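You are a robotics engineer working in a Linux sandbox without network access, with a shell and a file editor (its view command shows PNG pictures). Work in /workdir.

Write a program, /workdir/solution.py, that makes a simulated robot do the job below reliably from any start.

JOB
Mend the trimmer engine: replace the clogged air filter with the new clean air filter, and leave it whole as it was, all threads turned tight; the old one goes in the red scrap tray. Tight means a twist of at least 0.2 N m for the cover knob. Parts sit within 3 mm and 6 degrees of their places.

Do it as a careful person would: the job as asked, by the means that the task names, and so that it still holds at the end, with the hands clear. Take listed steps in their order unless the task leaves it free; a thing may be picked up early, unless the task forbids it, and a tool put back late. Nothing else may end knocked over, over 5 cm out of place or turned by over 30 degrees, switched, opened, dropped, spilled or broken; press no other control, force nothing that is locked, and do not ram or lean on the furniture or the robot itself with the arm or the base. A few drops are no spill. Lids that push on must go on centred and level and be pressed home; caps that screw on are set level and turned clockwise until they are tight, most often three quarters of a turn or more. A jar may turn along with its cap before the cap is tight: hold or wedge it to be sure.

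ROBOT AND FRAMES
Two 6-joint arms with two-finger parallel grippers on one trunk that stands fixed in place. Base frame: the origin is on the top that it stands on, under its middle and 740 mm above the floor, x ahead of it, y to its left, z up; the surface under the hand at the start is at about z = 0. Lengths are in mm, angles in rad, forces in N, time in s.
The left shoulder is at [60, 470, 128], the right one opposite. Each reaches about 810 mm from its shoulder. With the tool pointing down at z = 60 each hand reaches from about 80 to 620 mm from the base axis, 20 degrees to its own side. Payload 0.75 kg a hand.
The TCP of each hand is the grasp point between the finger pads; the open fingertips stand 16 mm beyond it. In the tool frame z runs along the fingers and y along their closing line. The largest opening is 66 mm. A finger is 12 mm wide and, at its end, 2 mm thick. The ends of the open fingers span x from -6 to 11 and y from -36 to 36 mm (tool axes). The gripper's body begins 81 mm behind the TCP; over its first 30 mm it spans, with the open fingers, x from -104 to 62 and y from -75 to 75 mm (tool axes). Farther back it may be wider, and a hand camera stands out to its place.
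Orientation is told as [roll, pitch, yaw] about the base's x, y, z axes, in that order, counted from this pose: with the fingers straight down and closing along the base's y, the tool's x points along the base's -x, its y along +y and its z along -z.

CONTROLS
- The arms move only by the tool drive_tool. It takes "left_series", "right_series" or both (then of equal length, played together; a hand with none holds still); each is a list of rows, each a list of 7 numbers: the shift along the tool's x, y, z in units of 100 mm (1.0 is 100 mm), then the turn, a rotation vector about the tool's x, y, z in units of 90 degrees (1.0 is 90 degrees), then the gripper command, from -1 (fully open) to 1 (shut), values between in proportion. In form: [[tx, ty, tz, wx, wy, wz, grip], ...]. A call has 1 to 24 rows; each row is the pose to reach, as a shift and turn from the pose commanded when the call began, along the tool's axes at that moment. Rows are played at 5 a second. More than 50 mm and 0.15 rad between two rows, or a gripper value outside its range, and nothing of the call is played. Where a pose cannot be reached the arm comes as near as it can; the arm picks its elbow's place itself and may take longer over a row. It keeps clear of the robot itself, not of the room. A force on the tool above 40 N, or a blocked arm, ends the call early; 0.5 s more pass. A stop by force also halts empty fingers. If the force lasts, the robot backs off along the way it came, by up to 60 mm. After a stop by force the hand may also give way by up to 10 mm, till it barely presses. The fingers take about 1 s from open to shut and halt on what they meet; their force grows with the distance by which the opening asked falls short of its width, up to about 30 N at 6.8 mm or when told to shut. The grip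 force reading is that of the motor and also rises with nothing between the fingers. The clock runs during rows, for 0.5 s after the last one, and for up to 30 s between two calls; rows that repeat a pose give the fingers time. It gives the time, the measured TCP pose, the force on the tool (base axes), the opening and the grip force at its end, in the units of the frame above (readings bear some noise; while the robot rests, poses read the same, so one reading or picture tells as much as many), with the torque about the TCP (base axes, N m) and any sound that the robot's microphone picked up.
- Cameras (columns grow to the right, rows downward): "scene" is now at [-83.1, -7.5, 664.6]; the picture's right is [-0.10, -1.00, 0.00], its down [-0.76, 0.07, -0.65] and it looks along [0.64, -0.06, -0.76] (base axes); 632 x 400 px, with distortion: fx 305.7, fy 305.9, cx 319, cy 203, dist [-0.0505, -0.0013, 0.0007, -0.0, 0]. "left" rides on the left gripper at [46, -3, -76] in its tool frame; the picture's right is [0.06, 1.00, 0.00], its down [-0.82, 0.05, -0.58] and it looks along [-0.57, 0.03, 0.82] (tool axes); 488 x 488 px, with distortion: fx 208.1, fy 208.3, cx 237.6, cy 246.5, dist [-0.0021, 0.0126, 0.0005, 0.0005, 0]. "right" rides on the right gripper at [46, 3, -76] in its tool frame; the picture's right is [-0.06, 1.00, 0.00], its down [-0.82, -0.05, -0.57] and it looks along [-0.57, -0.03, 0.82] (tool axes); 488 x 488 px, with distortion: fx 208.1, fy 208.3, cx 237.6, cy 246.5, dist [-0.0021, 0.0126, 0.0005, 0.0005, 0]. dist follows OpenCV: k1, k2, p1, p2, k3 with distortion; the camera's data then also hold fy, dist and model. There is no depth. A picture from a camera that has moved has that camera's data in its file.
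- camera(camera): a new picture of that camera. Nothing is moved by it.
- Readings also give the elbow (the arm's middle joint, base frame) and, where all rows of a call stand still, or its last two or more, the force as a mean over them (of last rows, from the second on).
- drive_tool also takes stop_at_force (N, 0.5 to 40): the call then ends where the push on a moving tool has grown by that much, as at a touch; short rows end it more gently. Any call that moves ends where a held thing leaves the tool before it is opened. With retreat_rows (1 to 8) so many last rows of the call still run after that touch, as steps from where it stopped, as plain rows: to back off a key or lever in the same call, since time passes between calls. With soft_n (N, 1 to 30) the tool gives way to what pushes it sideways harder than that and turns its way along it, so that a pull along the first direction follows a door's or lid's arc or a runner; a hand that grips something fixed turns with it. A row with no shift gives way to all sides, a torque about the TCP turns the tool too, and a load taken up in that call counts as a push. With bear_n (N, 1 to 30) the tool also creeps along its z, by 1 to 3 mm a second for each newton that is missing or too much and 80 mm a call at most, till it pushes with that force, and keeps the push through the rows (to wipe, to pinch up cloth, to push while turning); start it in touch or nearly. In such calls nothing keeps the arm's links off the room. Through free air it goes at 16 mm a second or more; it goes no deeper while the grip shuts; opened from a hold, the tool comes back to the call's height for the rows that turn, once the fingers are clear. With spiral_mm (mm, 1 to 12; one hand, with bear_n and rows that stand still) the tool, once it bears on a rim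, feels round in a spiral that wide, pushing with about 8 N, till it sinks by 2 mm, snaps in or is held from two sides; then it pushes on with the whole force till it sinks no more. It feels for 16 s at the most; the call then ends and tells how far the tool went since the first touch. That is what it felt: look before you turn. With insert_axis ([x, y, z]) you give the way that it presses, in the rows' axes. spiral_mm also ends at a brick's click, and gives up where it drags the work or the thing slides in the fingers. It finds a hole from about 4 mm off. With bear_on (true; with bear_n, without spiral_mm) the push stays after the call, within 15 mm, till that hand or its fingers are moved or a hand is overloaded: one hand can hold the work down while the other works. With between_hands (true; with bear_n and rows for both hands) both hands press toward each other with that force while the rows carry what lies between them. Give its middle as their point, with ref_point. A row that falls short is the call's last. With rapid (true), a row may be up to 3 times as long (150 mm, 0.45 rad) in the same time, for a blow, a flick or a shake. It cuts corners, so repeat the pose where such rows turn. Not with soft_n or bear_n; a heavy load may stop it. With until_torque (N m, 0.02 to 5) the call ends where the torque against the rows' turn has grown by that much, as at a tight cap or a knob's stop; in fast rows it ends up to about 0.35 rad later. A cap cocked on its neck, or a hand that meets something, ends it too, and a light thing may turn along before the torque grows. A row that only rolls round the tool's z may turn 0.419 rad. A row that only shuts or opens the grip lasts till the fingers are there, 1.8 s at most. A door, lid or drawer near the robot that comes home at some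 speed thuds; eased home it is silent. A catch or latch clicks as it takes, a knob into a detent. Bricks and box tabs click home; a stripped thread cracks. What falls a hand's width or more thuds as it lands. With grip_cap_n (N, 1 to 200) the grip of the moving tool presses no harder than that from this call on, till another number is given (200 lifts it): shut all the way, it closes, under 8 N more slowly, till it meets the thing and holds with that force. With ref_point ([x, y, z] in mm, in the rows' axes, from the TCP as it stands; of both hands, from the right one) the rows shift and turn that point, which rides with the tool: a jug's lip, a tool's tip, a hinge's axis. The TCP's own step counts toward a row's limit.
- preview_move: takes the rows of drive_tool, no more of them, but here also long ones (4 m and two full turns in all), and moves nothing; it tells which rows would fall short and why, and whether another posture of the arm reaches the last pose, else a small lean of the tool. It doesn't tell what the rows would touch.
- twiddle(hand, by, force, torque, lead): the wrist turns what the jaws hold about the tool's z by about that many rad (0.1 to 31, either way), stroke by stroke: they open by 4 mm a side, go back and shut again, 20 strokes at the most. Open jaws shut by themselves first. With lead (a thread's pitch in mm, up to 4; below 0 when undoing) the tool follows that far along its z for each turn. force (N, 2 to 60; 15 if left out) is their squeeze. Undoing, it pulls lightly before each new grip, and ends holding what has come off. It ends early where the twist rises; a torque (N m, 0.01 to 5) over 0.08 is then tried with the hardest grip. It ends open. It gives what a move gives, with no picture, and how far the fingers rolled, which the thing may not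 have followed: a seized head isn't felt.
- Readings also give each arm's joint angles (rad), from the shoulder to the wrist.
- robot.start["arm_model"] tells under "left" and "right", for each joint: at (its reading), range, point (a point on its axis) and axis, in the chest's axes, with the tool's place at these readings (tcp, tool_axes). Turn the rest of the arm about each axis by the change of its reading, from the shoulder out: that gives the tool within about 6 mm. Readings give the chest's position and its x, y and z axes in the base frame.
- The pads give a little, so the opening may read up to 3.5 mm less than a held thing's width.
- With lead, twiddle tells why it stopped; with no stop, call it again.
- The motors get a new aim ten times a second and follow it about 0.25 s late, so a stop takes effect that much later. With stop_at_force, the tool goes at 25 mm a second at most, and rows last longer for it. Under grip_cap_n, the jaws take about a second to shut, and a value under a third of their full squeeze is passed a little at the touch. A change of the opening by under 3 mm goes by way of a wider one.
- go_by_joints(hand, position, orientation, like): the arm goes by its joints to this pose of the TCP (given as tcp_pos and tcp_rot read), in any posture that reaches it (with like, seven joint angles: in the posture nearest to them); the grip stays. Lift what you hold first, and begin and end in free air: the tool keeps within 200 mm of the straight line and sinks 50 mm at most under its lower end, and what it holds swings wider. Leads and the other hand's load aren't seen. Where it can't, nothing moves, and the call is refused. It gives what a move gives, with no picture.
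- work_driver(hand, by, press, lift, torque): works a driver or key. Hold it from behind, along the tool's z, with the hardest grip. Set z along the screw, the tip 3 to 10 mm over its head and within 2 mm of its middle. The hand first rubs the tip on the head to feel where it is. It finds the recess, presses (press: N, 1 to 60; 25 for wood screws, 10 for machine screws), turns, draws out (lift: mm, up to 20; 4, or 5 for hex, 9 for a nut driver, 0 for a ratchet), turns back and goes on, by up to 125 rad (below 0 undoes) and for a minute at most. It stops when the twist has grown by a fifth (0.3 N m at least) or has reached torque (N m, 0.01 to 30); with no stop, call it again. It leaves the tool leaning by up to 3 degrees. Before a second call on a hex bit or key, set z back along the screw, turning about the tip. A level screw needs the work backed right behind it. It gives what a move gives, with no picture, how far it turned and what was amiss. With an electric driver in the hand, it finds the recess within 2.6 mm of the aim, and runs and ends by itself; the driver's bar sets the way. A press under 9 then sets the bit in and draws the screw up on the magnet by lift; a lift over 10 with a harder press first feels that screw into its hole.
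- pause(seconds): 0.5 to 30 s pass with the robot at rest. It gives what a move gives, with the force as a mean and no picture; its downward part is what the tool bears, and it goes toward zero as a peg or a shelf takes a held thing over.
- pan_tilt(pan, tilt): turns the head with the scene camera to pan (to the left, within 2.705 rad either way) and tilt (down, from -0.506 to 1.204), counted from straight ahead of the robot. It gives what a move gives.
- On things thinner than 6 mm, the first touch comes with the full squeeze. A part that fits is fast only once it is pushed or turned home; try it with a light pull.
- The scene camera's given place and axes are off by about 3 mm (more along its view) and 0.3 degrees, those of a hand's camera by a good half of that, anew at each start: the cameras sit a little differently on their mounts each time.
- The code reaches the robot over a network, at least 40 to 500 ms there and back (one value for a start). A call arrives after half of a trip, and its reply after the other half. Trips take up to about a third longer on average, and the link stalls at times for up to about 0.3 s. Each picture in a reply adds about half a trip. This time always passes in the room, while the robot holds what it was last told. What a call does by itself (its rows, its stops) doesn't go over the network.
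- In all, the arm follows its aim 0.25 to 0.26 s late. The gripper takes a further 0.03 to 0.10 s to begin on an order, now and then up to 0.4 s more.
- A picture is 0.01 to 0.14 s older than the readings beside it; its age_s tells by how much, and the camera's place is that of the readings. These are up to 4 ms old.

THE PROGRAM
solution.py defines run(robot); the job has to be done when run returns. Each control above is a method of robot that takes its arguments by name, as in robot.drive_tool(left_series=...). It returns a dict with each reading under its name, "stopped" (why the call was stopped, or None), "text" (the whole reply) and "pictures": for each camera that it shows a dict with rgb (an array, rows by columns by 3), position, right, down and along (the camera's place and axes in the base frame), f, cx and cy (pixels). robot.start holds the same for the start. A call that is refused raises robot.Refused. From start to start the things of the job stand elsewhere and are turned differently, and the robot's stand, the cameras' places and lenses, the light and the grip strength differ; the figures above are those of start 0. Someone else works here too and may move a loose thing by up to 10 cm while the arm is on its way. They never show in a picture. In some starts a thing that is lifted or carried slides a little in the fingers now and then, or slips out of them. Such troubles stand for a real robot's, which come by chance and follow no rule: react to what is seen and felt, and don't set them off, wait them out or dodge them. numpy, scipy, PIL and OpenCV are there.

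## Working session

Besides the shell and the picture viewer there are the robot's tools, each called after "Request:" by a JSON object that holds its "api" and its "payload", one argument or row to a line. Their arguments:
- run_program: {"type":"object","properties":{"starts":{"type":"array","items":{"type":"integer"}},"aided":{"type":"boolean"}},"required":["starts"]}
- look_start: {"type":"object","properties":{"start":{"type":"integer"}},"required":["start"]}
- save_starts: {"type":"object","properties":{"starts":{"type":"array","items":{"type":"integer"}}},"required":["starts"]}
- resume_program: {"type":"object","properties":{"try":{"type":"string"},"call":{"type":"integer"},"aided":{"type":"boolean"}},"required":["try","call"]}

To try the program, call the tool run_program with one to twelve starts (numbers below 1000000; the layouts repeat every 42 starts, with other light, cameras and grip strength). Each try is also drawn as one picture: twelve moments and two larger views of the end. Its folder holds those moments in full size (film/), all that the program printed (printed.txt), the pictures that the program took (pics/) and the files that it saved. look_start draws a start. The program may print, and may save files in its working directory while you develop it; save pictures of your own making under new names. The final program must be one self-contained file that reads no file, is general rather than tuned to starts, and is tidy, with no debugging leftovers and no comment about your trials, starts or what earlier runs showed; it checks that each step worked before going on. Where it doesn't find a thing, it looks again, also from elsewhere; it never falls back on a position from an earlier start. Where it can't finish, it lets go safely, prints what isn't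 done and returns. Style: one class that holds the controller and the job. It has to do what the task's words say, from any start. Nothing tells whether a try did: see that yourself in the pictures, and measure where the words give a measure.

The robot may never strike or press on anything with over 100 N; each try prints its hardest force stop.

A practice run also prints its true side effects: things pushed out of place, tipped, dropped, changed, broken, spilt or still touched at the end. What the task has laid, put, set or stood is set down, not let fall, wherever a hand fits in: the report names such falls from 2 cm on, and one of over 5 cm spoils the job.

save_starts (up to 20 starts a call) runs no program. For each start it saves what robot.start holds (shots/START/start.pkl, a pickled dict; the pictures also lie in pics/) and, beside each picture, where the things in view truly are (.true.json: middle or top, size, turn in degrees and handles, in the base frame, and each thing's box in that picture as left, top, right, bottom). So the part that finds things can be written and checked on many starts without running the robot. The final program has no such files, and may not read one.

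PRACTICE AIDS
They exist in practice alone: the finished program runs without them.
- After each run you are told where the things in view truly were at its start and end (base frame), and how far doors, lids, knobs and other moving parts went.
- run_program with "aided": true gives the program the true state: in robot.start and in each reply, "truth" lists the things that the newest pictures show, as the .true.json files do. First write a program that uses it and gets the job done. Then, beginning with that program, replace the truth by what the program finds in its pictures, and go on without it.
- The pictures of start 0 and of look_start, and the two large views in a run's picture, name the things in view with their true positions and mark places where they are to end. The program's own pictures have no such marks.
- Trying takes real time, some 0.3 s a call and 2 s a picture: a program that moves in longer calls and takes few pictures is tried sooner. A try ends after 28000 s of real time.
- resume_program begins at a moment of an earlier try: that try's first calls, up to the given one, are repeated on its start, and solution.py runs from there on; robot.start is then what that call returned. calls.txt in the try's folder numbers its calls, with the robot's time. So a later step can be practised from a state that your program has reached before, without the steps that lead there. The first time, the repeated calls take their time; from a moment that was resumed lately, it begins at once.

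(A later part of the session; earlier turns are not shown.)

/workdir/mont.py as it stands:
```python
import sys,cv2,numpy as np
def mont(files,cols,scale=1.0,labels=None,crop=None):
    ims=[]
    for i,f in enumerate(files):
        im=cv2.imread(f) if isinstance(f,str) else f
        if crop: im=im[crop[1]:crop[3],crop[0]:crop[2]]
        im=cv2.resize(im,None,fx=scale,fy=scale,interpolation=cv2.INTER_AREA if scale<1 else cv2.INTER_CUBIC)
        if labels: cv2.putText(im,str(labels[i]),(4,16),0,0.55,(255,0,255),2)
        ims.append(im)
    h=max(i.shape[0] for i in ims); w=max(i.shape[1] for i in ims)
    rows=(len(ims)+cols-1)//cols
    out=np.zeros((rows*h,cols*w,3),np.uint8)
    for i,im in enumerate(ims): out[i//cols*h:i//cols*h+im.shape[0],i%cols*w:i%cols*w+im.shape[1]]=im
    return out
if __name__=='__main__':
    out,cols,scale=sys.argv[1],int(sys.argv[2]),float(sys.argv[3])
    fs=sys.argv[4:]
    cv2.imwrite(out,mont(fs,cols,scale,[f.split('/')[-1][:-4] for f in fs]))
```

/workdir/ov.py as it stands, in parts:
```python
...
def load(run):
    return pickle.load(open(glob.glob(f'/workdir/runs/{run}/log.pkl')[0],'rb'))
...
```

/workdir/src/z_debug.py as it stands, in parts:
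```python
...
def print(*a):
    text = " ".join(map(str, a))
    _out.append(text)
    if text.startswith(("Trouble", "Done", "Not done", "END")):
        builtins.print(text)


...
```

Request:
{"api": "run_program", "payload": {
  "starts": [130,131,132,133,134,135,136,137,138,139,140,141],
  "aided": true
}}

```text
start 130: the program ran to its end; ended at 434 s after 274 calls; force stops 0; side effects: none; picture: runs/028_start130/film.png
truly, at the start (base frame, mm): trimmer engine middle [323.0, 33.0, 99.0], turned -116.0 degrees; clean air filter middle [354.0, 305.0, 15.0], turned -148.0 degrees; filter cover middle [348.0, 80.0, 157.0], turned -116.0 degrees; cover knob middle [348.0, 80.0, 186.0], turned -116.0 degrees; scrap tray top [340.0, -250.0, 4.0], turned -110.0 degrees; blue spares tray middle [355.0, 319.0, 6.0], turned -104.0 degrees; engine leaflet middle [563.0, -339.0, 133.0], turned -88.0 degrees; red scrap tray middle [340.0, -250.0, 6.0], turned -110.0 degrees
truly, at the end (base frame, mm): trimmer engine middle [323.0, 33.0, 99.0], turned -116.0 degrees; filter cover middle [348.0, 81.0, 157.0], turned -116.0 degrees; cover knob middle [348.0, 80.0, 191.0], turned -164.0 degrees; clogged air filter middle [339.0, -255.0, 15.0], turned 114.0 degrees; scrap tray top [340.0, -250.0, 4.0], turned -110.0 degrees; blue spares tray middle [355.0, 319.0, 6.0], turned -104.0 degrees; red scrap tray middle [340.0, -250.0, 6.0], turned -110.0 degrees; engine leaflet middle [563.0, -339.0, 133.0], turned -88.0 degrees; blue t-shirt middle [396.0, 696.0, 2.0], its own corners (two of the hem, then the upper outer ends) [[229.0, 465.0, 2.0], [562.0, 465.0, 2.0], [648.0, 811.0, 3.0], [144.0, 811.0, 3.0]], the middle of its top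 edge [396.0, 899.0, 2.0], 100% lying open
Trouble when trying to lay the cover aside: the cover was let go at [ -89. -215.  -35.]
Done search cover n99-103 6s true [ -82. -219. -119.] 0 est table 2.0 0.0
Trouble when trying to fit the clean filter: the new was let go at [-95. -26. 110.]
Done search new n177-183 10s true [-105.  -30. -127.] 0 est table 4.0 0.0
Done: the clean filter is in and the knob is tight.
END t 433.6 calls 274 cpu 68

start 131: the program ran to its end; ended at 264 s after 179 calls; force stops 8, the hardest at 53 N; side effects: none; picture: runs/028_start131/film.png
truly, at the start (base frame, mm): trimmer engine middle [207.0, 21.0, 99.0], turned -58.0 degrees; clean air filter middle [375.0, 326.0, 15.0], turned -46.0 degrees; filter cover middle [180.0, 67.0, 157.0], turned -58.0 degrees; cover knob middle [180.0, 67.0, 186.0], turned -58.0 degrees; scrap tray top [324.0, -268.0, 4.0], turned -68.0 degrees; blue spares tray middle [394.0, 334.0, 6.0], turned -93.0 degrees; engine leaflet middle [547.0, -302.0, 133.0], turned -91.0 degrees; red scrap tray middle [324.0, -268.0, 6.0], turned -68.0 degrees
truly, at the end (base frame, mm): trimmer engine middle [207.0, 21.0, 99.0], turned -58.0 degrees; clean air filter middle [375.0, 326.0, 15.0], turned -46.0 degrees; filter cover middle [386.0, 109.0, 19.0], turned 14.0 degrees; cover knob middle [409.0, 182.0, 10.0], turned 56.0 degrees; clogged air filter middle [180.0, 66.0, 149.0], turned -58.0 degrees; scrap tray top [324.0, -268.0, 4.0], turned -68.0 degrees; blue spares tray middle [394.0, 334.0, 6.0], turned -93.0 degrees; red scrap tray middle [324.0, -268.0, 6.0], turned -68.0 degrees; engine leaflet middle [547.0, -302.0, 133.0], turned -91.0 degrees; blue t-shirt middle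 [396.0, 696.0, 2.0], its own corners (two of the hem, then the upper outer ends) [[229.0, 465.0, 2.0], [562.0, 465.0, 2.0], [648.0, 811.0, 3.0], [144.0, 811.0, 3.0]], the middle of its top edge [396.0, 899.0, 2.0], 100% lying open
Trouble when trying to lay the cover aside: the cover was let go at [ 68. 246. 153.]
Done search cover n86-88 2s true [  79.  189. -119.] 0 est engine 246.0 2.0
Trouble when trying to lay the cover aside: the fingers didn't close on the cover
Trouble when trying to lay the cover aside: the fingers didn't close on the cover
Trouble when trying to lay the cover aside: the fingers didn't close on the cover
Trouble when trying to lay the cover aside: the fingers didn't close on the cover
Not done: lay the cover aside; put the clogged filter in the red tray; fit the clean filter; fit the cover; start the knob on its thread; tighten the knob; check the red tray
END t 264.4 calls 179 cpu 37

start 132: the program ran to its end; ended at 784 s after 424 calls; force stops 6, the hardest at 45 N; side effects: none; picture: runs/028_start132/film.png
truly, at the start (base frame, mm): trimmer engine middle [241.0, -30.0, 99.0], turned -97.0 degrees; clean air filter middle [386.0, 321.0, 15.0], turned -95.0 degrees; filter cover middle [249.0, 22.0, 157.0], turned -97.0 degrees; cover knob middle [249.0, 22.0, 186.0], turned -97.0 degrees; scrap tray top [279.0, -265.0, 4.0], turned -78.0 degrees; engine leaflet middle [519.0, -203.0, 133.0], turned -90.0 degrees; red scrap tray middle [279.0, -265.0, 6.0], turned -78.0 degrees; blue spares tray middle [386.0, 321.0, 6.0], turned -95.0 degrees
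truly, at the end (base frame, mm): trimmer engine middle [242.0, -30.0, 99.0], turned -96.0 degrees; clean air filter middle [386.0, 321.0, 15.0], turned -95.0 degrees; filter cover middle [227.0, 239.0, 19.0], turned -175.0 degrees; cover knob middle [501.0, 186.0, 10.0], turned -129.0 degrees; clogged air filter middle [250.0, 21.0, 149.0], turned -96.0 degrees; scrap tray top [279.0, -265.0, 4.0], turned -78.0 degrees; red scrap tray middle [279.0, -265.0, 6.0], turned -78.0 degrees; blue spares tray middle [386.0, 321.0, 6.0], turned -95.0 degrees; engine leaflet middle [519.0, -203.0, 133.0], turned -90.0 degrees; blue t-shirt middle [396.0, 696.0, 2.0], its own corners (two of the hem, then the upper outer ends) [[229.0, 465.0, 2.0], [562.0, 465.0, 2.0], [648.0, 811.0, 3.0], [143.0, 811.0, 3.0]], the middle of its top edge [396.0, 899.0, 2.0], 100% lying open
Trouble when trying to lay the knob aside: the knob was let go at [-130.  139.  137.]
Done search knob n91-114 86s true [ 183.  154. -128.] 180 est table 3.0 180.0
Done search knob n156-160 5s true [-180.  157. -128.] 180 est table 4.0 180.0
Done search knob n180-184 6s true [-181.  134. -128.] 180 est table 3.0 180.0
Done search knob n212-216 6s true [-183.  160. -128.] 180 est table 4.0 180.0
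Done search knob n235-240 9s true [-187.  164. -128.] 180 est table 4.0 180.0
Done search knob n255-259 7s true [-179.  132. -128.] 180 est table 5.0 180.0
Done search knob n285-289 5s true [-229.  -27. -122.] 90 est table 3.0 90.0
Done search knob n305-309 4s true [-192.  228. -128.] 0 est table 4.0 0.0
Trouble when trying to lay the cover aside: the cover was let go at [-222.  -51.   98.]
Done search cover n326-328 2s true [-210.  -52. -119.] 0 est engine 258.0 2.0
Trouble when trying to lay the cover aside: the cover has left the fingers
Done search cover n351-353 2s true [-212.  -52. -119.] 0 est engine 260.0 3.0
Trouble when trying to lay the cover aside: the fingers didn't close on the cover
Trouble when trying to lay the cover aside: the fingers didn't close on the cover
Trouble when trying to lay the cover aside: the fingers didn't close on the cover
Not done: lay the cover aside; put the clogged filter in the red tray; fit the clean filter; fit the cover; start the knob on its thread; tighten the knob; check the red tray
END t 783.8 calls 424 cpu 216

start 133: the program ran to its end; ended at 430 s after 271 calls; force stops 0; side effects: none; picture: runs/028_start133/film.png
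truly, at the start (base frame, mm): trimmer engine middle [256.0, 10.0, 99.0], turned -131.0 degrees; clean air filter middle [352.0, 304.0, 15.0], turned 47.0 degrees; filter cover middle [293.0, 48.0, 157.0], turned -131.0 degrees; cover knob middle [293.0, 48.0, 186.0], turned -131.0 degrees; scrap tray top [248.0, -259.0, 4.0], turned -98.0 degrees; red scrap tray middle [248.0, -259.0, 6.0], turned -98.0 degrees; blue spares tray middle [376.0, 289.0, 6.0], turned -102.0 degrees; engine leaflet middle [530.0, -239.0, 133.0], turned -87.0 degrees
truly, at the end (base frame, mm): trimmer engine middle [256.0, 11.0, 99.0], turned -131.0 degrees; filter cover middle [292.0, 49.0, 157.0], turned -131.0 degrees; cover knob middle [292.0, 49.0, 191.0], turned 82.0 degrees; clogged air filter middle [242.0, -265.0, 15.0], turned 82.0 degrees; scrap tray top [248.0, -259.0, 4.0], turned -98.0 degrees; red scrap tray middle [248.0, -259.0, 6.0], turned -98.0 degrees; blue spares tray middle [376.0, 290.0, 6.0], turned -102.0 degrees; engine leaflet middle [530.0, -239.0, 133.0], turned -87.0 degrees; blue t-shirt middle [396.0, 696.0, 2.0], its own corners (two of the hem, then the upper outer ends) [[229.0, 465.0, 2.0], [562.0, 465.0, 2.0], [648.0, 811.0, 3.0], [144.0, 811.0, 3.0]], the middle of its top edge [396.0, 899.0, 2.0], 100% lying open
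Trouble when trying to put the clogged filter in the red tray: the old was let go at [  44. -204.  -82.]
Done search old n125-129 5s true [  50. -206. -127.] 0 est table 4.0 0.0
Trouble when trying to fit the clean filter: the new was let go at [-97. -27. 108.]
Done search new n181-187 9s true [-122.  -45. -127.] 0 est table 4.0 0.0
Trouble when trying to fit the cover: the cover was let go at [ 0. -1. 55.]
Done search cover n233-235 1s true [ 5. -1. 19.] 0 est engine 5.0 0.0
Done: the clean filter is in and the knob is tight.
END t 430.3 calls 271 cpu 65

start 134: the program ran to its end; ended at 289 s after 183 calls; force stops 6, the hardest at 45 N; side effects: none; picture: runs/028_start134/film.png
truly, at the start (base frame, mm): trimmer engine middle [251.0, 36.0, 99.0], turned -50.0 degrees; clean air filter middle [210.0, 244.0, 11.0], turned 85.0 degrees; filter cover middle [218.0, 77.0, 157.0], turned -50.0 degrees; cover knob middle [218.0, 77.0, 186.0], turned -50.0 degrees; scrap tray top [283.0, -227.0, 4.0], turned -76.0 degrees; blue spares tray middle [406.0, 382.0, 6.0], turned -100.0 degrees; red scrap tray middle [283.0, -227.0, 6.0], turned -76.0 degrees; engine leaflet middle [548.0, -241.0, 133.0], turned -99.0 degrees
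truly, at the end (base frame, mm): trimmer engine middle [246.0, 36.0, 99.0], turned -52.0 degrees; clean air filter middle [210.0, 244.0, 11.0], turned 85.0 degrees; filter cover middle [467.0, 202.0, 19.0], turned 40.0 degrees; cover knob middle [409.0, 244.0, 10.0], turned 80.0 degrees; clogged air filter middle [215.0, 79.0, 149.0], turned -52.0 degrees; scrap tray top [283.0, -227.0, 4.0], turned -76.0 degrees; blue spares tray middle [406.0, 382.0, 6.0], turned -100.0 degrees; red scrap tray middle [283.0, -227.0, 6.0], turned -76.0 degrees; engine leaflet middle [548.0, -241.0, 133.0], turned -99.0 degrees
Trouble when trying to lay the knob aside: the knob was let go at [ -4. 252. -81.]
Done search knob n72-76 4s true [   1.  249. -128.] 0 est table 7.0 0.0
Trouble when trying to lay the cover aside: the cover was let go at [ 78. 292.  92.]
Done search cover n92-94 3s true [  68.  267. -119.] 0 est engine 307.0 2.0
Trouble when trying to lay the cover aside: the fingers didn't close on the cover
Trouble when trying to lay the cover aside: the cover has left the fingers
Done search cover n139-141 2s true [  66.  266. -119.] 0 est engine 306.0 2.0
Trouble when trying to lay the cover aside: the hand doesn't come to rest over the cover
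Trouble when trying to lay the cover aside: the fingers didn't close on the cover
Not done: lay the cover aside; put the clogged filter in the red tray; fit the clean filter; fit the cover; start the knob on its thread; tighten the knob; check the red tray
END t 288.9 calls 183 cpu 44

start 135: the program ran to its end; ended at 479 s after 311 calls; force stops 4, the hardest at 43 N; side effects: none; picture: runs/028_start135/film.png
truly, at the start (base frame, mm): trimmer engine middle [217.0, 38.0, 99.0], turned -64.0 degrees; clean air filter middle [324.0, 217.0, 11.0], turned 94.0 degrees; filter cover middle [195.0, 86.0, 157.0], turned -64.0 degrees; cover knob middle [195.0, 86.0, 186.0], turned -64.0 degrees; scrap tray top [200.0, -215.0, 4.0], turned -111.0 degrees; blue spares tray middle [259.0, 389.0, 6.0], turned -95.0 degrees; engine leaflet middle [494.0, -273.0, 133.0], turned -92.0 degrees; red scrap tray middle [200.0, -215.0, 6.0], turned -111.0 degrees
truly, at the end (base frame, mm): trimmer engine middle [216.0, 38.0, 99.0], turned -64.0 degrees; clean air filter middle [196.0, 87.0, 149.0], turned 116.0 degrees; filter cover middle [468.0, 152.0, 19.0], turned -7.0 degrees; cover knob middle [432.0, 285.0, 10.0], turned 33.0 degrees; clogged air filter middle [207.0, -211.0, 15.0], turned -110.0 degrees; scrap tray top [200.0, -215.0, 4.0], turned -111.0 degrees; blue spares tray middle [259.0, 389.0, 6.0], turned -95.0 degrees; engine leaflet middle [494.0, -273.0, 133.0], turned -92.0 degrees; red scrap tray middle [200.0, -215.0, 6.0], turned -111.0 degrees; blue t-shirt middle [346.0, 746.0, 2.0], its own corners (two of the hem, then the upper outer ends) [[179.0, 515.0, 2.0], [512.0, 515.0, 2.0], [598.0, 861.0, 3.0], [94.0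, 861.0, 3.0]], the middle of its top edge [346.0, 949.0, 2.0], 100% lying open
Trouble when trying to put the clogged filter in the red tray: the old was let go at [ 29.   8. 136.]
Done search old n126-130 10s true [ 2. -1. 11.] 0 est engine 2.0 1.0
Trouble when trying to fit the cover: the cover was let go at [ 36. 222. 152.]
Done search cover n218-220 3s true [  62.  275. -119.] 0 est engine 318.0 3.0
Trouble when trying to fit the cover: the fingers didn't close on the cover
Trouble when trying to fit the cover: the fingers didn't close on the cover
Trouble when trying to fit the cover: the fingers didn't close on the cover
Trouble when trying to fit the cover: the fingers didn't close on the cover
Not done: fit the cover; start the knob on its thread; tighten the knob; check the red tray
END t 478.8 calls 311 cpu 51

start 136: the program ran to its end; ended at 355 s after 179 calls; force stops 0; side effects: none; picture: runs/028_start136/film.png
truly, at the start (base frame, mm): trimmer engine middle [238.0, 57.0, 99.0], turned -94.0 degrees; clean air filter middle [288.0, 294.0, 15.0], turned -151.0 degrees; filter cover middle [244.0, 109.0, 157.0], turned -94.0 degrees; cover knob middle [244.0, 109.0, 186.0], turned -94.0 degrees; scrap tray top [269.0, -266.0, 4.0], turned -74.0 degrees; blue spares tray middle [299.0, 316.0, 6.0], turned -56.0 degrees; red scrap tray middle [269.0, -266.0, 6.0], turned -74.0 degrees; engine leaflet middle [541.0, -248.0, 133.0], turned -89.0 degrees
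truly, at the end (base frame, mm): trimmer engine middle [238.0, 59.0, 99.0], turned -93.0 degrees; clean air filter middle [288.0, 294.0, 15.0], turned -151.0 degrees; filter cover middle [492.0, 165.0, 19.0], turned 154.0 degrees; cover knob middle [453.0, 266.0, 10.0], turned -14.0 degrees; clogged air filter middle [397.0, 208.0, 11.0], turned -136.0 degrees; scrap tray top [269.0, -266.0, 4.0], turned -74.0 degrees; blue spares tray middle [299.0, 316.0, 6.0], turned -56.0 degrees; red scrap tray middle [269.0, -266.0, 6.0], turned -74.0 degrees; engine leaflet middle [541.0, -248.0, 133.0], turned -89.0 degrees; blue t-shirt middle [396.0, 696.0, 2.0], its own corners (two of the hem, then the upper outer ends) [[229.0, 465.0, 2.0], [562.0, 465.0, 2.0], [648.0, 811.0, 3.0], [144.0, 811.0, 3.0]], the middle of its top edge [396.0, 899.0, 2.0], 100% lying open
Trouble when trying to lay the cover aside: the cover was let go at [-1. -0. 89.]
Done search cover n109-111 3s true [ 2.  3. 19.] 0 est engine 4.0 0.0
Trouble when trying to put the clogged filter in the red tray: the old was let go at [164. -62. 141.]
Done search old n139-148 19s true [ 163. -140. -127.] 0 est table 6.0 0.0
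Trouble when trying to put the clogged filter in the red tray: the left arm was stopped on its way
Trouble when trying to put the clogged filter in the red tray: the left arm was stopped on its way
Trouble when trying to put the clogged filter in the red tray: the left arm was stopped on its way
Trouble when trying to put the clogged filter in the red tray: the left arm was stopped on its way
Not done: put the clogged filter in the red tray; fit the clean filter; fit the cover; start the knob on its thread; tighten the knob; check the red tray
END t 354.8 calls 179 cpu 42

start 137: the program ran to its end; ended at 454 s after 258 calls; force stops 0; side effects: none; picture: runs/028_start137/film.png
truly, at the start (base frame, mm): trimmer engine middle [227.0, 85.0, 99.0], turned -63.0 degrees; clean air filter middle [279.0, 371.0, 15.0], turned 18.0 degrees; filter cover middle [204.0, 134.0, 157.0], turned -63.0 degrees; cover knob middle [204.0, 134.0, 186.0], turned -63.0 degrees; scrap tray top [331.0, -236.0, 4.0], turned -122.0 degrees; blue spares tray middle [244.0, 387.0, 6.0], turned -90.0 degrees; red scrap tray middle [331.0, -236.0, 6.0], turned -122.0 degrees
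truly, at the end (base frame, mm): trimmer engine middle [226.0, 86.0, 99.0], turned -63.0 degrees; filter cover middle [204.0, 134.0, 157.0], turned -63.0 degrees; cover knob middle [204.0, 134.0, 191.0], turned -103.0 degrees; clogged air filter middle [330.0, -242.0, 15.0], turned 148.0 degrees; scrap tray top [331.0, -236.0, 4.0], turned -122.0 degrees; blue spares tray middle [244.0, 387.0, 6.0], turned -90.0 degrees; red scrap tray middle [331.0, -236.0, 6.0], turned -122.0 degrees
Trouble when trying to lay the cover aside: the cover was let go at [ 63. 248.  71.]
Done search cover n98-104 13s true [  56.  263. -119.] 0 est table 2.0 0.0
Trouble when trying to put the clogged filter in the red tray: the old was let go at [-0. -1. 78.]
Done search old n114-116 3s true [-1.  3. 11.] 0 est engine 4.0 1.0
Trouble when trying to fit the clean filter: the new was let go at [-178.  173.   82.]
Done search new n179-185 10s true [-178.  178. -123.] 0 est table 3.0 0.0
Trouble when trying to fit the cover: the cover was let go at [-1. -0. 71.]
Done search cover n230-232 3s true [-1.  3. 19.] 0 est engine 3.0 1.0
Done: the clean filter is in and the knob is tight.
END t 453.9 calls 258 cpu 64

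start 138: the program ran to its end; ended at 482 s after 280 calls; force stops 8, the hardest at 52 N; side effects: none; picture: runs/028_start138/film.png
truly, at the start (base frame, mm): trimmer engine middle [333.0, 101.0, 99.0], turned -38.0 degrees; clean air filter middle [306.0, 302.0, 15.0], turned -84.0 degrees; filter cover middle [292.0, 135.0, 157.0], turned -38.0 degrees; cover knob middle [292.0, 135.0, 186.0], turned -38.0 degrees; scrap tray top [213.0, -195.0, 4.0], turned -71.0 degrees; blue spares tray middle [333.0, 353.0, 6.0], turned -84.0 degrees; engine leaflet middle [502.0, -273.0, 133.0], turned -85.0 degrees; red scrap tray middle [213.0, -195.0, 6.0], turned -71.0 degrees
truly, at the end (base frame, mm): trimmer engine middle [331.0, 102.0, 99.0], turned -39.0 degrees; clean air filter middle [291.0, 135.0, 149.0], turned -39.0 degrees; filter cover middle [478.0, 288.0, 19.0], turned -21.0 degrees; clogged air filter middle [213.0, -193.0, 15.0], turned -160.0 degrees; scrap tray top [213.0, -195.0, 4.0], turned -71.0 degrees; blue spares tray middle [333.0, 353.0, 6.0], turned -84.0 degrees; engine leaflet middle [502.0, -273.0, 133.0], turned -85.0 degrees; red scrap tray middle [213.0, -195.0, 6.0], turned -71.0 degrees
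Trouble when trying to lay the knob aside: the knob was let go at [ 52. 229. 137.]
Done search knob n74-90 60s true [ 241.   94. -128.] 180 est table 361.0 0.0
Trouble when trying to fit the clean filter: the new was let go at [-94. 136.  82.]
Done search new n146-152 11s true [ -90.  137. -123.] 0 est table 4.0 0.0
Trouble when trying to fit the cover: the cover was let go at [ 60. 149. 151.]
Done search cover n189-191 3s true [  56.  232. -119.] 0 est engine 275.0 1.0
Trouble when trying to fit the cover: the fingers didn't close on the cover
Trouble when trying to fit the cover: the fingers didn't close on the cover
Trouble when trying to fit the cover: the fingers didn't close on the cover
Trouble when trying to fit the cover: the fingers didn't close on the cover
Not done: fit the cover; start the knob on its thread; tighten the knob; check the red tray
END t 482.2 calls 280 cpu 90

start 139: the program ran to its end; ended at 685 s after 378 calls; force stops 0; side effects: none; picture: runs/028_start139/film.png
truly, at the start (base frame, mm): trimmer engine middle [307.0, 38.0, 99.0], turned -157.0 degrees; clean air filter middle [319.0, 258.0, 15.0], turned 115.0 degrees; filter cover middle [356.0, 57.0, 157.0], turned -157.0 degrees; cover knob middle [356.0, 57.0, 186.0], turned -157.0 degrees; scrap tray top [287.0, -257.0, 4.0], turned -103.0 degrees; blue spares tray middle [297.0, 274.0, 6.0], turned -118.0 degrees; engine leaflet middle [540.0, -335.0, 133.0], turned -85.0 degrees; red scrap tray middle [287.0, -257.0, 6.0], turned -103.0 degrees
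truly, at the end (base frame, mm): trimmer engine middle [307.0, 44.0, 99.0], turned -153.0 degrees; filter cover middle [355.0, 65.0, 157.0], turned -153.0 degrees; cover knob middle [355.0, 66.0, 191.0], turned 0.0 degrees; clogged air filter middle [291.0, -257.0, 15.0], turned 77.0 degrees; scrap tray top [287.0, -257.0, 4.0], turned -103.0 degrees; blue spares tray middle [297.0, 274.0, 6.0], turned -118.0 degrees; red scrap tray middle [287.0, -257.0, 6.0], turned -103.0 degrees; engine leaflet middle [540.0, -335.0, 133.0], turned -85.0 degrees; blue t-shirt middle [396.0, 696.0, 2.0], its own corners (two of the hem, then the upper outer ends) [[229.0, 465.0, 2.0], [562.0, 465.0, 2.0], [648.0, 811.0, 3.0], [144.0, 811.0, 3.0]], the middle of its top edge [396.0, 899.0, 2.0], 100% lying open
Trouble when trying to lay the cover aside: the cover was let go at [ 0. -1. 97.]
Done search cover n95-97 1s true [-4. -2. 19.] 0 est engine 4.0 0.0
Trouble when trying to put the clogged filter in the red tray: the old was let go at [ -1.  -2. 141.]
Done search old n134-136 2s true [-2.  0. 11.] 0 est engine 6.0 2.0
Trouble when trying to fit the clean filter: the new was let go at [ -50. -191.  109.]
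Done search new n199-205 11s true [ -52. -189. -123.] 0 est table 2.0 0.0
Trouble when trying to fit the cover: the cover was let go at [ 1.  0. 71.]
Done search cover n252-254 1s true [-1.  0. 19.] 0 est engine 2.0 0.0
Trouble when trying to start the knob on its thread: the knob was let go at [ 3. -0. 88.]
Done search knob n278-295 64s true [-165. -216. -128.] 180 est table 4.0 180.0
Done search knob n334-338 4s true [-222. -141. -128.] 0 est table 4.0 0.0
Done: the clean filter is in and the knob is tight.
END t 684.6 calls 378 cpu 134

start 140: the program ran to its end; ended at 447 s after 279 calls; force stops 0; side effects: none; picture: runs/028_start140/film.png
truly, at the start (base frame, mm): trimmer engine middle [157.0, 5.0, 99.0], turned -93.0 degrees; clean air filter middle [318.0, 88.0, 11.0], turned 52.0 degrees; filter cover middle [162.0, 58.0, 157.0], turned -93.0 degrees; cover knob middle [162.0, 58.0, 186.0], turned -93.0 degrees; scrap tray top [205.0, -291.0, 4.0], turned -72.0 degrees; blue spares tray middle [330.0, 244.0, 6.0], turned -79.0 degrees; red scrap tray middle [205.0, -291.0, 6.0], turned -72.0 degrees; engine leaflet middle [512.0, -353.0, 133.0], turned -96.0 degrees
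truly, at the end (base frame, mm): trimmer engine middle [160.0, 8.0, 99.0], turned -91.0 degrees; filter cover middle [164.0, 60.0, 157.0], turned -91.0 degrees; cover knob middle [163.0, 61.0, 191.0], turned -154.0 degrees; clogged air filter middle [203.0, -297.0, 15.0], turned 153.0 degrees; scrap tray top [205.0, -291.0, 4.0], turned -72.0 degrees; red scrap tray middle [205.0, -291.0, 6.0], turned -72.0 degrees; engine leaflet middle [512.0, -353.0, 133.0], turned -96.0 degrees; blue spares tray middle [330.0, 244.0, 6.0], turned -79.0 degrees; blue t-shirt middle [346.0, 646.0, 2.0], its own corners (two of the hem, then the upper outer ends) [[179.0, 415.0, 2.0], [512.0, 415.0, 2.0], [598.0, 761.0, 3.0], [93.0, 761.0, 3.0]], the middle of its top edge [346.0, 849.0, 2.0], 100% lying open
Trouble when trying to lay the knob aside: the knob was let go at [-235.  292. -108.]
Done search knob n74-78 4s true [-225.  285. -128.] 0 est table 9.0 0.0
Trouble when trying to lay the cover aside: the cover was let go at [ 1.  0. 94.]
Done search cover n87-89 3s true [ 4. -6. 19.] 0 est engine 7.0 0.0
Trouble when trying to put the clogged filter in the red tray: the old was let go at [ -2.  -0. 140.]
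Done search old n121-123 3s true [ 4. -7. 11.] 0 est engine 8.0 0.0
Trouble when trying to fit the clean filter: the clean filter isn't where it was
Done search new n183-187 7s true [ -53.  176. -127.] 0 est table 9.0 0.0
Done: the clean filter is in and the knob is tight.
END t 446.6 calls 279 cpu 67

start 141: the program ran to its end; ended at 225 s after 126 calls; force stops 0; side effects: engine clogged was dropped, not set down; picture: runs/028_start141/film.png
truly, at the start (base frame, mm): trimmer engine middle [293.0, 14.0, 99.0], turned -77.0 degrees; clean air filter middle [236.0, 206.0, 11.0], turned -67.0 degrees; filter cover middle [283.0, 66.0, 157.0], turned -77.0 degrees; cover knob middle [283.0, 66.0, 186.0], turned -77.0 degrees; scrap tray top [326.0, -236.0, 4.0], turned -115.0 degrees; red scrap tray middle [326.0, -236.0, 6.0], turned -115.0 degrees; blue spares tray middle [269.0, 329.0, 6.0], turned -65.0 degrees; engine leaflet middle [567.0, -322.0, 133.0], turned -90.0 degrees
truly, at the end (base frame, mm): trimmer engine middle [293.0, 14.0, 99.0], turned -77.0 degrees; clean air filter middle [236.0, 206.0, 11.0], turned -67.0 degrees; filter cover middle [480.0, 214.0, 19.0], turned -179.0 degrees; cover knob middle [418.0, 295.0, 10.0], turned 68.0 degrees; clogged air filter middle [379.0, -125.0, 11.0], turned -84.0 degrees; scrap tray top [326.0, -236.0, 4.0], turned -115.0 degrees; blue spares tray middle [269.0, 329.0, 6.0], turned -65.0 degrees; red scrap tray middle [326.0, -236.0, 6.0], turned -115.0 degrees; engine leaflet middle [567.0, -322.0, 133.0], turned -90.0 degrees; blue t-shirt middle [396.0, 696.0, 2.0], its own corners (two of the hem, then the upper outer ends) [[229.0, 465.0, 2.0], [562.0, 465.0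, 2.0], [648.0, 811.0, 3.0], [143.0, 811.0, 3.0]], the middle of its top edge [396.0, 899.0, 2.0], 100% lying open
Trouble when trying to put the clogged filter in the red tray: the old was let go at [294.  60. 136.]
Done search old n109-117 18s true [ 201.   47. -127.] 0 est table 8.0 0.0
Trouble when trying to put the clogged filter in the red tray: no hand can get at the clogged filter
Trouble when trying to put the clogged filter in the red tray: no hand can get at the clogged filter
Trouble when trying to put the clogged filter in the red tray: no hand can get at the clogged filter
Trouble when trying to put the clogged filter in the red tray: no hand can get at the clogged filter
Not done: put the clogged filter in the red tray; fit the clean filter; fit the cover; start the knob on its thread; tighten the knob; check the red tray
END t 225.1 calls 126 cpu 30
```

```bash
cd /workdir && grep -A6 "visit_stud" runs/028_start13[1245]/debug.txt runs/028_start138/debug.txt | grep "cover/engine" | cut -c1-150; echo; grep -A6 "visit_stud" runs/028_start13[3679]/debug.txt runs/028_start140/debug.txt | grep -E "(cover|old|new|knob)/engine" | cut -c1-150; echo; awk '/STEP put the clogged/{c++} c==2' runs/028_start136/debug.txt | cut -c1-190 | head -50
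```

```text
runs/028_start131/debug.txt-    p88 cover/engine sup 0.61 n 137 strain 3 [-0.1  -1.    1.02] [-1.74 -1.03  0.82]
runs/028_start132/debug.txt-    p328 cover/engine sup 0.55 n 152 strain 3 [-0.51  1.24 -0.08] [0.89 1.4  1.29]
runs/028_start132/debug.txt-    p353 cover/engine sup 0.58 n 134 strain 4 [-0.55  1.09  1.41] [ 1.25  2.18 -2.29]
runs/028_start134/debug.txt-    p94 cover/engine sup 0.57 n 152 strain 3 [ 0.81 -1.07  0.73] [-1.03 -1.67 -0.4 ]
runs/028_start134/debug.txt-    p141 cover/engine sup 0.60 n 144 strain 3 [ 0.65 -0.69 -0.2 ] [-0.77 -2.27 -0.06]
runs/028_start135/debug.txt-    p220 cover/engine sup 0.62 n 172 strain 11 [-0.87  1.49  6.5 ] [2.68 0.33 3.35]
runs/028_start138/debug.txt-    p191 cover/engine sup 0.57 n 168 strain 1 [ 0.07 -0.3  -0.38] [-1.05 -0.59  0.2 ]

runs/028_start133/debug.txt-    p183 new/engine sup 0.29 n 171 strain 1 [ 0.06  0.13 -2.19] [ 0.67 -0.18  3.09]
runs/028_start133/debug.txt-    p235 cover/engine sup 0.87 n 137 strain 0 [ 0.41  0.37 -0.09] [-0.23  0.23 -0.  ]
runs/028_start136/debug.txt-    p111 cover/engine sup 0.88 n 170 strain 0 [-0.1   0.24  0.1 ] [-0.29  0.11 -0.06]
runs/028_start136/debug.txt-    p141 old/engine sup 0.30 n 167 strain 23 [1.05 3.53 9.33] [ 0.71  0.07 -0.81]
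runs/028_start137/debug.txt-    p100 cover/engine sup 0.49 n 170 strain 3 [-0.16  0.16  2.33] [ 1.53 -0.38 -4.61]
runs/028_start137/debug.txt-    p116 old/engine sup 0.74 n 170 strain 3 [ 0.34 -0.23  0.38] [-0.56  0.28  8.12]
runs/028_start137/debug.txt-    p181 new/engine sup 0.22 n 177 strain 5 [-1.12 -0.88  3.68] [0.55 0.88 4.92]
runs/028_start137/debug.txt-    p232 cover/engine sup 0.77 n 185 strain 0 [ 0.16 -0.   -0.25] [-0.61 -0.06 -0.11]
runs/028_start139/debug.txt-    p97 cover/engine sup 0.86 n 149 strain 0 [ 0.06  0.1  -0.19] [ 0.34  0.   -0.03]
runs/028_start139/debug.txt-    p136 old/engine sup 0.81 n 197 strain 7 [ 1.15 -1.69  3.77] [-1.99  0.44 -0.06]
runs/028_start139/debug.txt-    p201 new/engine sup 0.25 n 171 strain 3 [-0.17 -0.31 -5.3 ] [-0.28  0.44  0.26]
runs/028_start139/debug.txt-    p254 cover/engine sup 0.87 n 170 strain 0 [0.41 0.22 0.58] [-0.07  0.03  0.  ]
runs/028_start139/debug.txt-    p281 knob/engine sup 0.32 n 64 strain 9 [-0.45 -1.14  7.64] [-0.45 -0.14 -4.07]
runs/028_start140/debug.txt-    p89 cover/engine sup 0.80 n 177 strain 1 [ 0.95  0.59 -0.46] [-0.26  0.16 -0.05]
runs/028_start140/debug.txt-    p123 old/engine sup 0.83 n 173 strain 1 [ 0.75  0.57 -0.67] [0.09 0.25 0.05]

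STEP put the clogged filter in the red tray at n=148 t=285 cpu=35 wall=467
[plan old] n=148 t=285
   -> ['left', ([0.0, 24.0, 4.0], 90, [0.0, -0.2]), ([70.0, 110.0, 22.0], 90, [0.0, 0.0]), False] 0.9s
[reach_for left old] n=148 t=285
    d149 t294 r to [ 260. -423.  310.] err [-2.05 -0.35 -3.53] [-1.06  0.38 -0.12] F [1.2, 0.9, -5.0] w 66.2 n 16 
    d151 t303 l to [ 85. -65. 101.] err [2.03 0.29 0.72] [-0.54 -0.27  0.26] F [-0.1, 4.8, 1.2] w 66.0 n 32 
    wide 0.59 0.62
    p152 engine/ sup 0.59 n 63 strain 1 [0.12 1.25 0.88] [ 0.03 -0.11  0.1 ]
    p152 old/table sup 0.90 n 184 strain 1 [-0.89 -0.35 -0.89] [-0.03 -0.08 -0.45]
      = TE [238.0, 59.0] -93.0 T old [90.0, -43.0, 11.0] -179.0 0 est [ 84.62 -41.48  10.46]
    d153 t305 l to [ 85. -65.  51.] err [ 1.3   1.67 -7.21] [ 0.03  1.14 -0.36] F [0.1, -6.7, 2.6] w 62.9 n 3 
    p154 engine/ sup 0.69 n 24 strain 1 [0.26 0.47 0.46] [ 0.04 -0.06 -0.03]
    p154 old/table sup 0.86 n 194 strain 1 [-0.26  0.33 -0.12] [ 0.1  -0.16  0.11]
      = TE [238.0, 59.0] -93.0 T old [90.0, -43.0, 11.0] -179.0 0 est [ 84.51 -41.56  10.23]
    d155 t307 l to [ 85. -65.  51.] err [  1.17   1.02 -10.22] [-0.1   0.93  0.08] F [-0.6, 0.1, -3.9] w 62.9 n 1 
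    p156 engine/ sup 0.67 n 24 strain 0 [-0.22 -0.23 -0.23] [-0.   -0.03  0.01]
    p156 old/table sup 0.87 n 195 strain 6 [-0.18 -0.31 -1.23] [ 0.09 -0.12  0.03]
      = TE [238.0, 59.0] -93.0 T old [90.0, -43.0, 11.0] -179.0 0 est [ 84.52 -41.43   9.85]
    d157 t309 l to [ 85. -65.  51.] err [0.8  0.28 1.47] [-0.06 -0.05  0.07] F [1.3, -22.3, -0.2] w 62.9 n 1 
    p158 engine/ sup 0.59 n 31 strain 0 [-0.32 -0.2   0.  ] [ 0.02 -0.03  0.02]
    p158 old/table sup 0.90 n 194 strain 1 [ 0.14 -0.13 -0.34] [-0.01 -0.12  0.05]
      = T old [90.0, -43.0, 11.0] -179.0 0 est [ 84.48 -41.44   9.78]
    d159 t313 l to [ 85. -65.  25.] err [-0.93 -0.16  0.38] [-0.07 -0.01  0.09] F [0.6, -1.9, 2.7] w 62.9 n 6 
[lift_off left old] n=160 t=315
    d161 t317 l to [ 83. -65.  56.] err [-0.1  -1.28 -1.32] [-0.04 -0.17  0.1 ] F [0.5, -3.7, -4.6] w 44.2 n 8 
    p162 old/left sup 0.90 n 179 strain 2 [ 1.64 -0.33 -0.36] [ 0.84 -0.64 -1.12]
    p162 engine/ sup 0.67 n 31 strain 1 [-0.39 -0.41 -0.17] [-0.03 -0.01  0.02]
      = inhand [22.75  0.79  5.74] [12.36  0.35] TE [238.0, 59.0] -93.0 T old [88.0, -45.0, 45.0] -180.0 0 est [ 82.85 -42.72  43.09]
[set_down old] n=162 t=317
    d163 t320 l to [ 47. 110.  58.] err [  29.02 -141.49   -1.12] [  7.89 -10.63 -71.87] F [0.1, -13.8, -1.5] w 44.2 n 18 STOP
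Trouble when trying to put the clogged filter in the red tray: the left arm was stopped on its way
STEP draw the hands back at n=163 t=320 cpu=39 wall=510
[draw_back ] n=163 t=320
    d164 t322 l to [ 76. -31. 117.] err [-0.58  0.88  9.85] [-0.5  -1.33  0.3 ] F [0.2, -2.6, -4.6] w 44.2 n 7 
```

```bash
cd /workdir && python3 - <<'EOF'
from ov import *
L=load('028_start136')
for n,c,a,o in L['log']:
    if n in (163,165,167): print(n,o['stopped'],[l[:260] for l in o['text'].split('\n') if not l.startswith(('right','chest','head','time','truth','left_w','left_m','left_g'))], '\n')
EOF
grep -E "^\[|^STEP|->|Trouble|stances|places|flat|tilted|perches" runs/028_start138/debug.txt | sed -n '/search knob/,/lay the cover/p' | cut -c1-260 | head -40
```

```text
163 None ['left_tcp_pos: [72.8, -41.6, 56.4]', 'left_tcp_rot: [0.01, -0.054, -1.738]', 'left_joint angles: [1.546, 0.581, 0.0, 1.293, 0.0, 1.211, -0.194]', 'left_elbow: [62.9, 256.1, 346.9]', "left hand out of reach, approached as far as the arm can: row 6 (row 6: the arm would meet the robot's body; short by 15.0 mm and 0.14 rad)", "left joints allow a turn about the tool's z of: [0.349, -2.967]"] 

165 None ['left_tcp_pos: [55.0, 23.1, 108.2]', 'left_tcp_rot: [0.073, 0.026, -2.304]', 'left_joint angles: [1.614, 0.332, 0.0, 1.527, -0.077, 1.258, -0.668]', 'left_elbow: [55.2, 315.3, 390.0]', "left hand out of reach, approached as far as the arm can: row 6 (row 6: the arm would meet the robot's body; short by 16.0 mm and 0.122 rad)", "left joints allow a turn about the tool's z of: [0.0, -0.524]"] 

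167 None ['left_tcp_pos: [51.8, 29.9, 170.8]', 'left_tcp_rot: [0.085, 0.017, -2.381]', 'left_joint angles: [1.623, 0.253, 0.0, 1.431, -0.075, 1.414, -0.749]', 'left_elbow: [53.2, 339.0, 401.1]', "left hand out of reach, approached as far as the arm can: row 1 (row 1: the arm would meet the robot's body; short by 13.0 mm and 0.07 rad)", "left joints allow a turn about the tool's z of: [0.0, -3.665]"] 

[search knob] n=74 t=136
[visit_stud knob] n=74 t=136
   places [(0.36, array([425., 317.]), array([ 0., -1.,  0.])), (0.35, array([426., 312.]), array([-0.,  1.,  0.])), (0.34, array([419., 364.]), array([-0., -1.,  0.])), (0.33, array([422., 343.]), array([ 0., -1.,  0.])), (0.33, array([415., 402.]), array([-0
[visit_engine knob] n=78 t=142
   perches 0.00@[78. 11. 52.] 0.28@[47.  4. 42.] 0.07@[ -0. -35.  36.] 0.24@[46.  1. 54.] 0.39@[46. 29. 45.] 0.25@[46. 10. 51.] 0.00@[ -2. -65.  32.] 0.00@[78. 24. 55.]
   places [(0.5, array([260., 289.]), array([-0., -0.,  1.])), (0.36, array([234., 116.]), array([0., 0., 1.])), (0.29, array([219., 148.]), array([-0., -1., -0.])), (0.26, array([239., 142.]), array([0., 1., 0.])), (0.17, array([ 153., -248.]), array([ 0., -1
[visit knob] n=88 t=192
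   stances 0.76/62@[-0. -0.  1.] 0.67/106@[-0. -0. -1.] 0.75/68@[0. 1. 0.] 0.70/68@[ 0.  1. -0.] 0.76/81@[-0. -1.  0.] 0.68/76@[ 0. -1. -0.]
   tilted [0.77 0.74 0.78 0.76 0.79 0.8 ]
   flat 0.77 0.8 3
STEP lay the cover aside at n=90 t=195 cpu=57 wall=364
```

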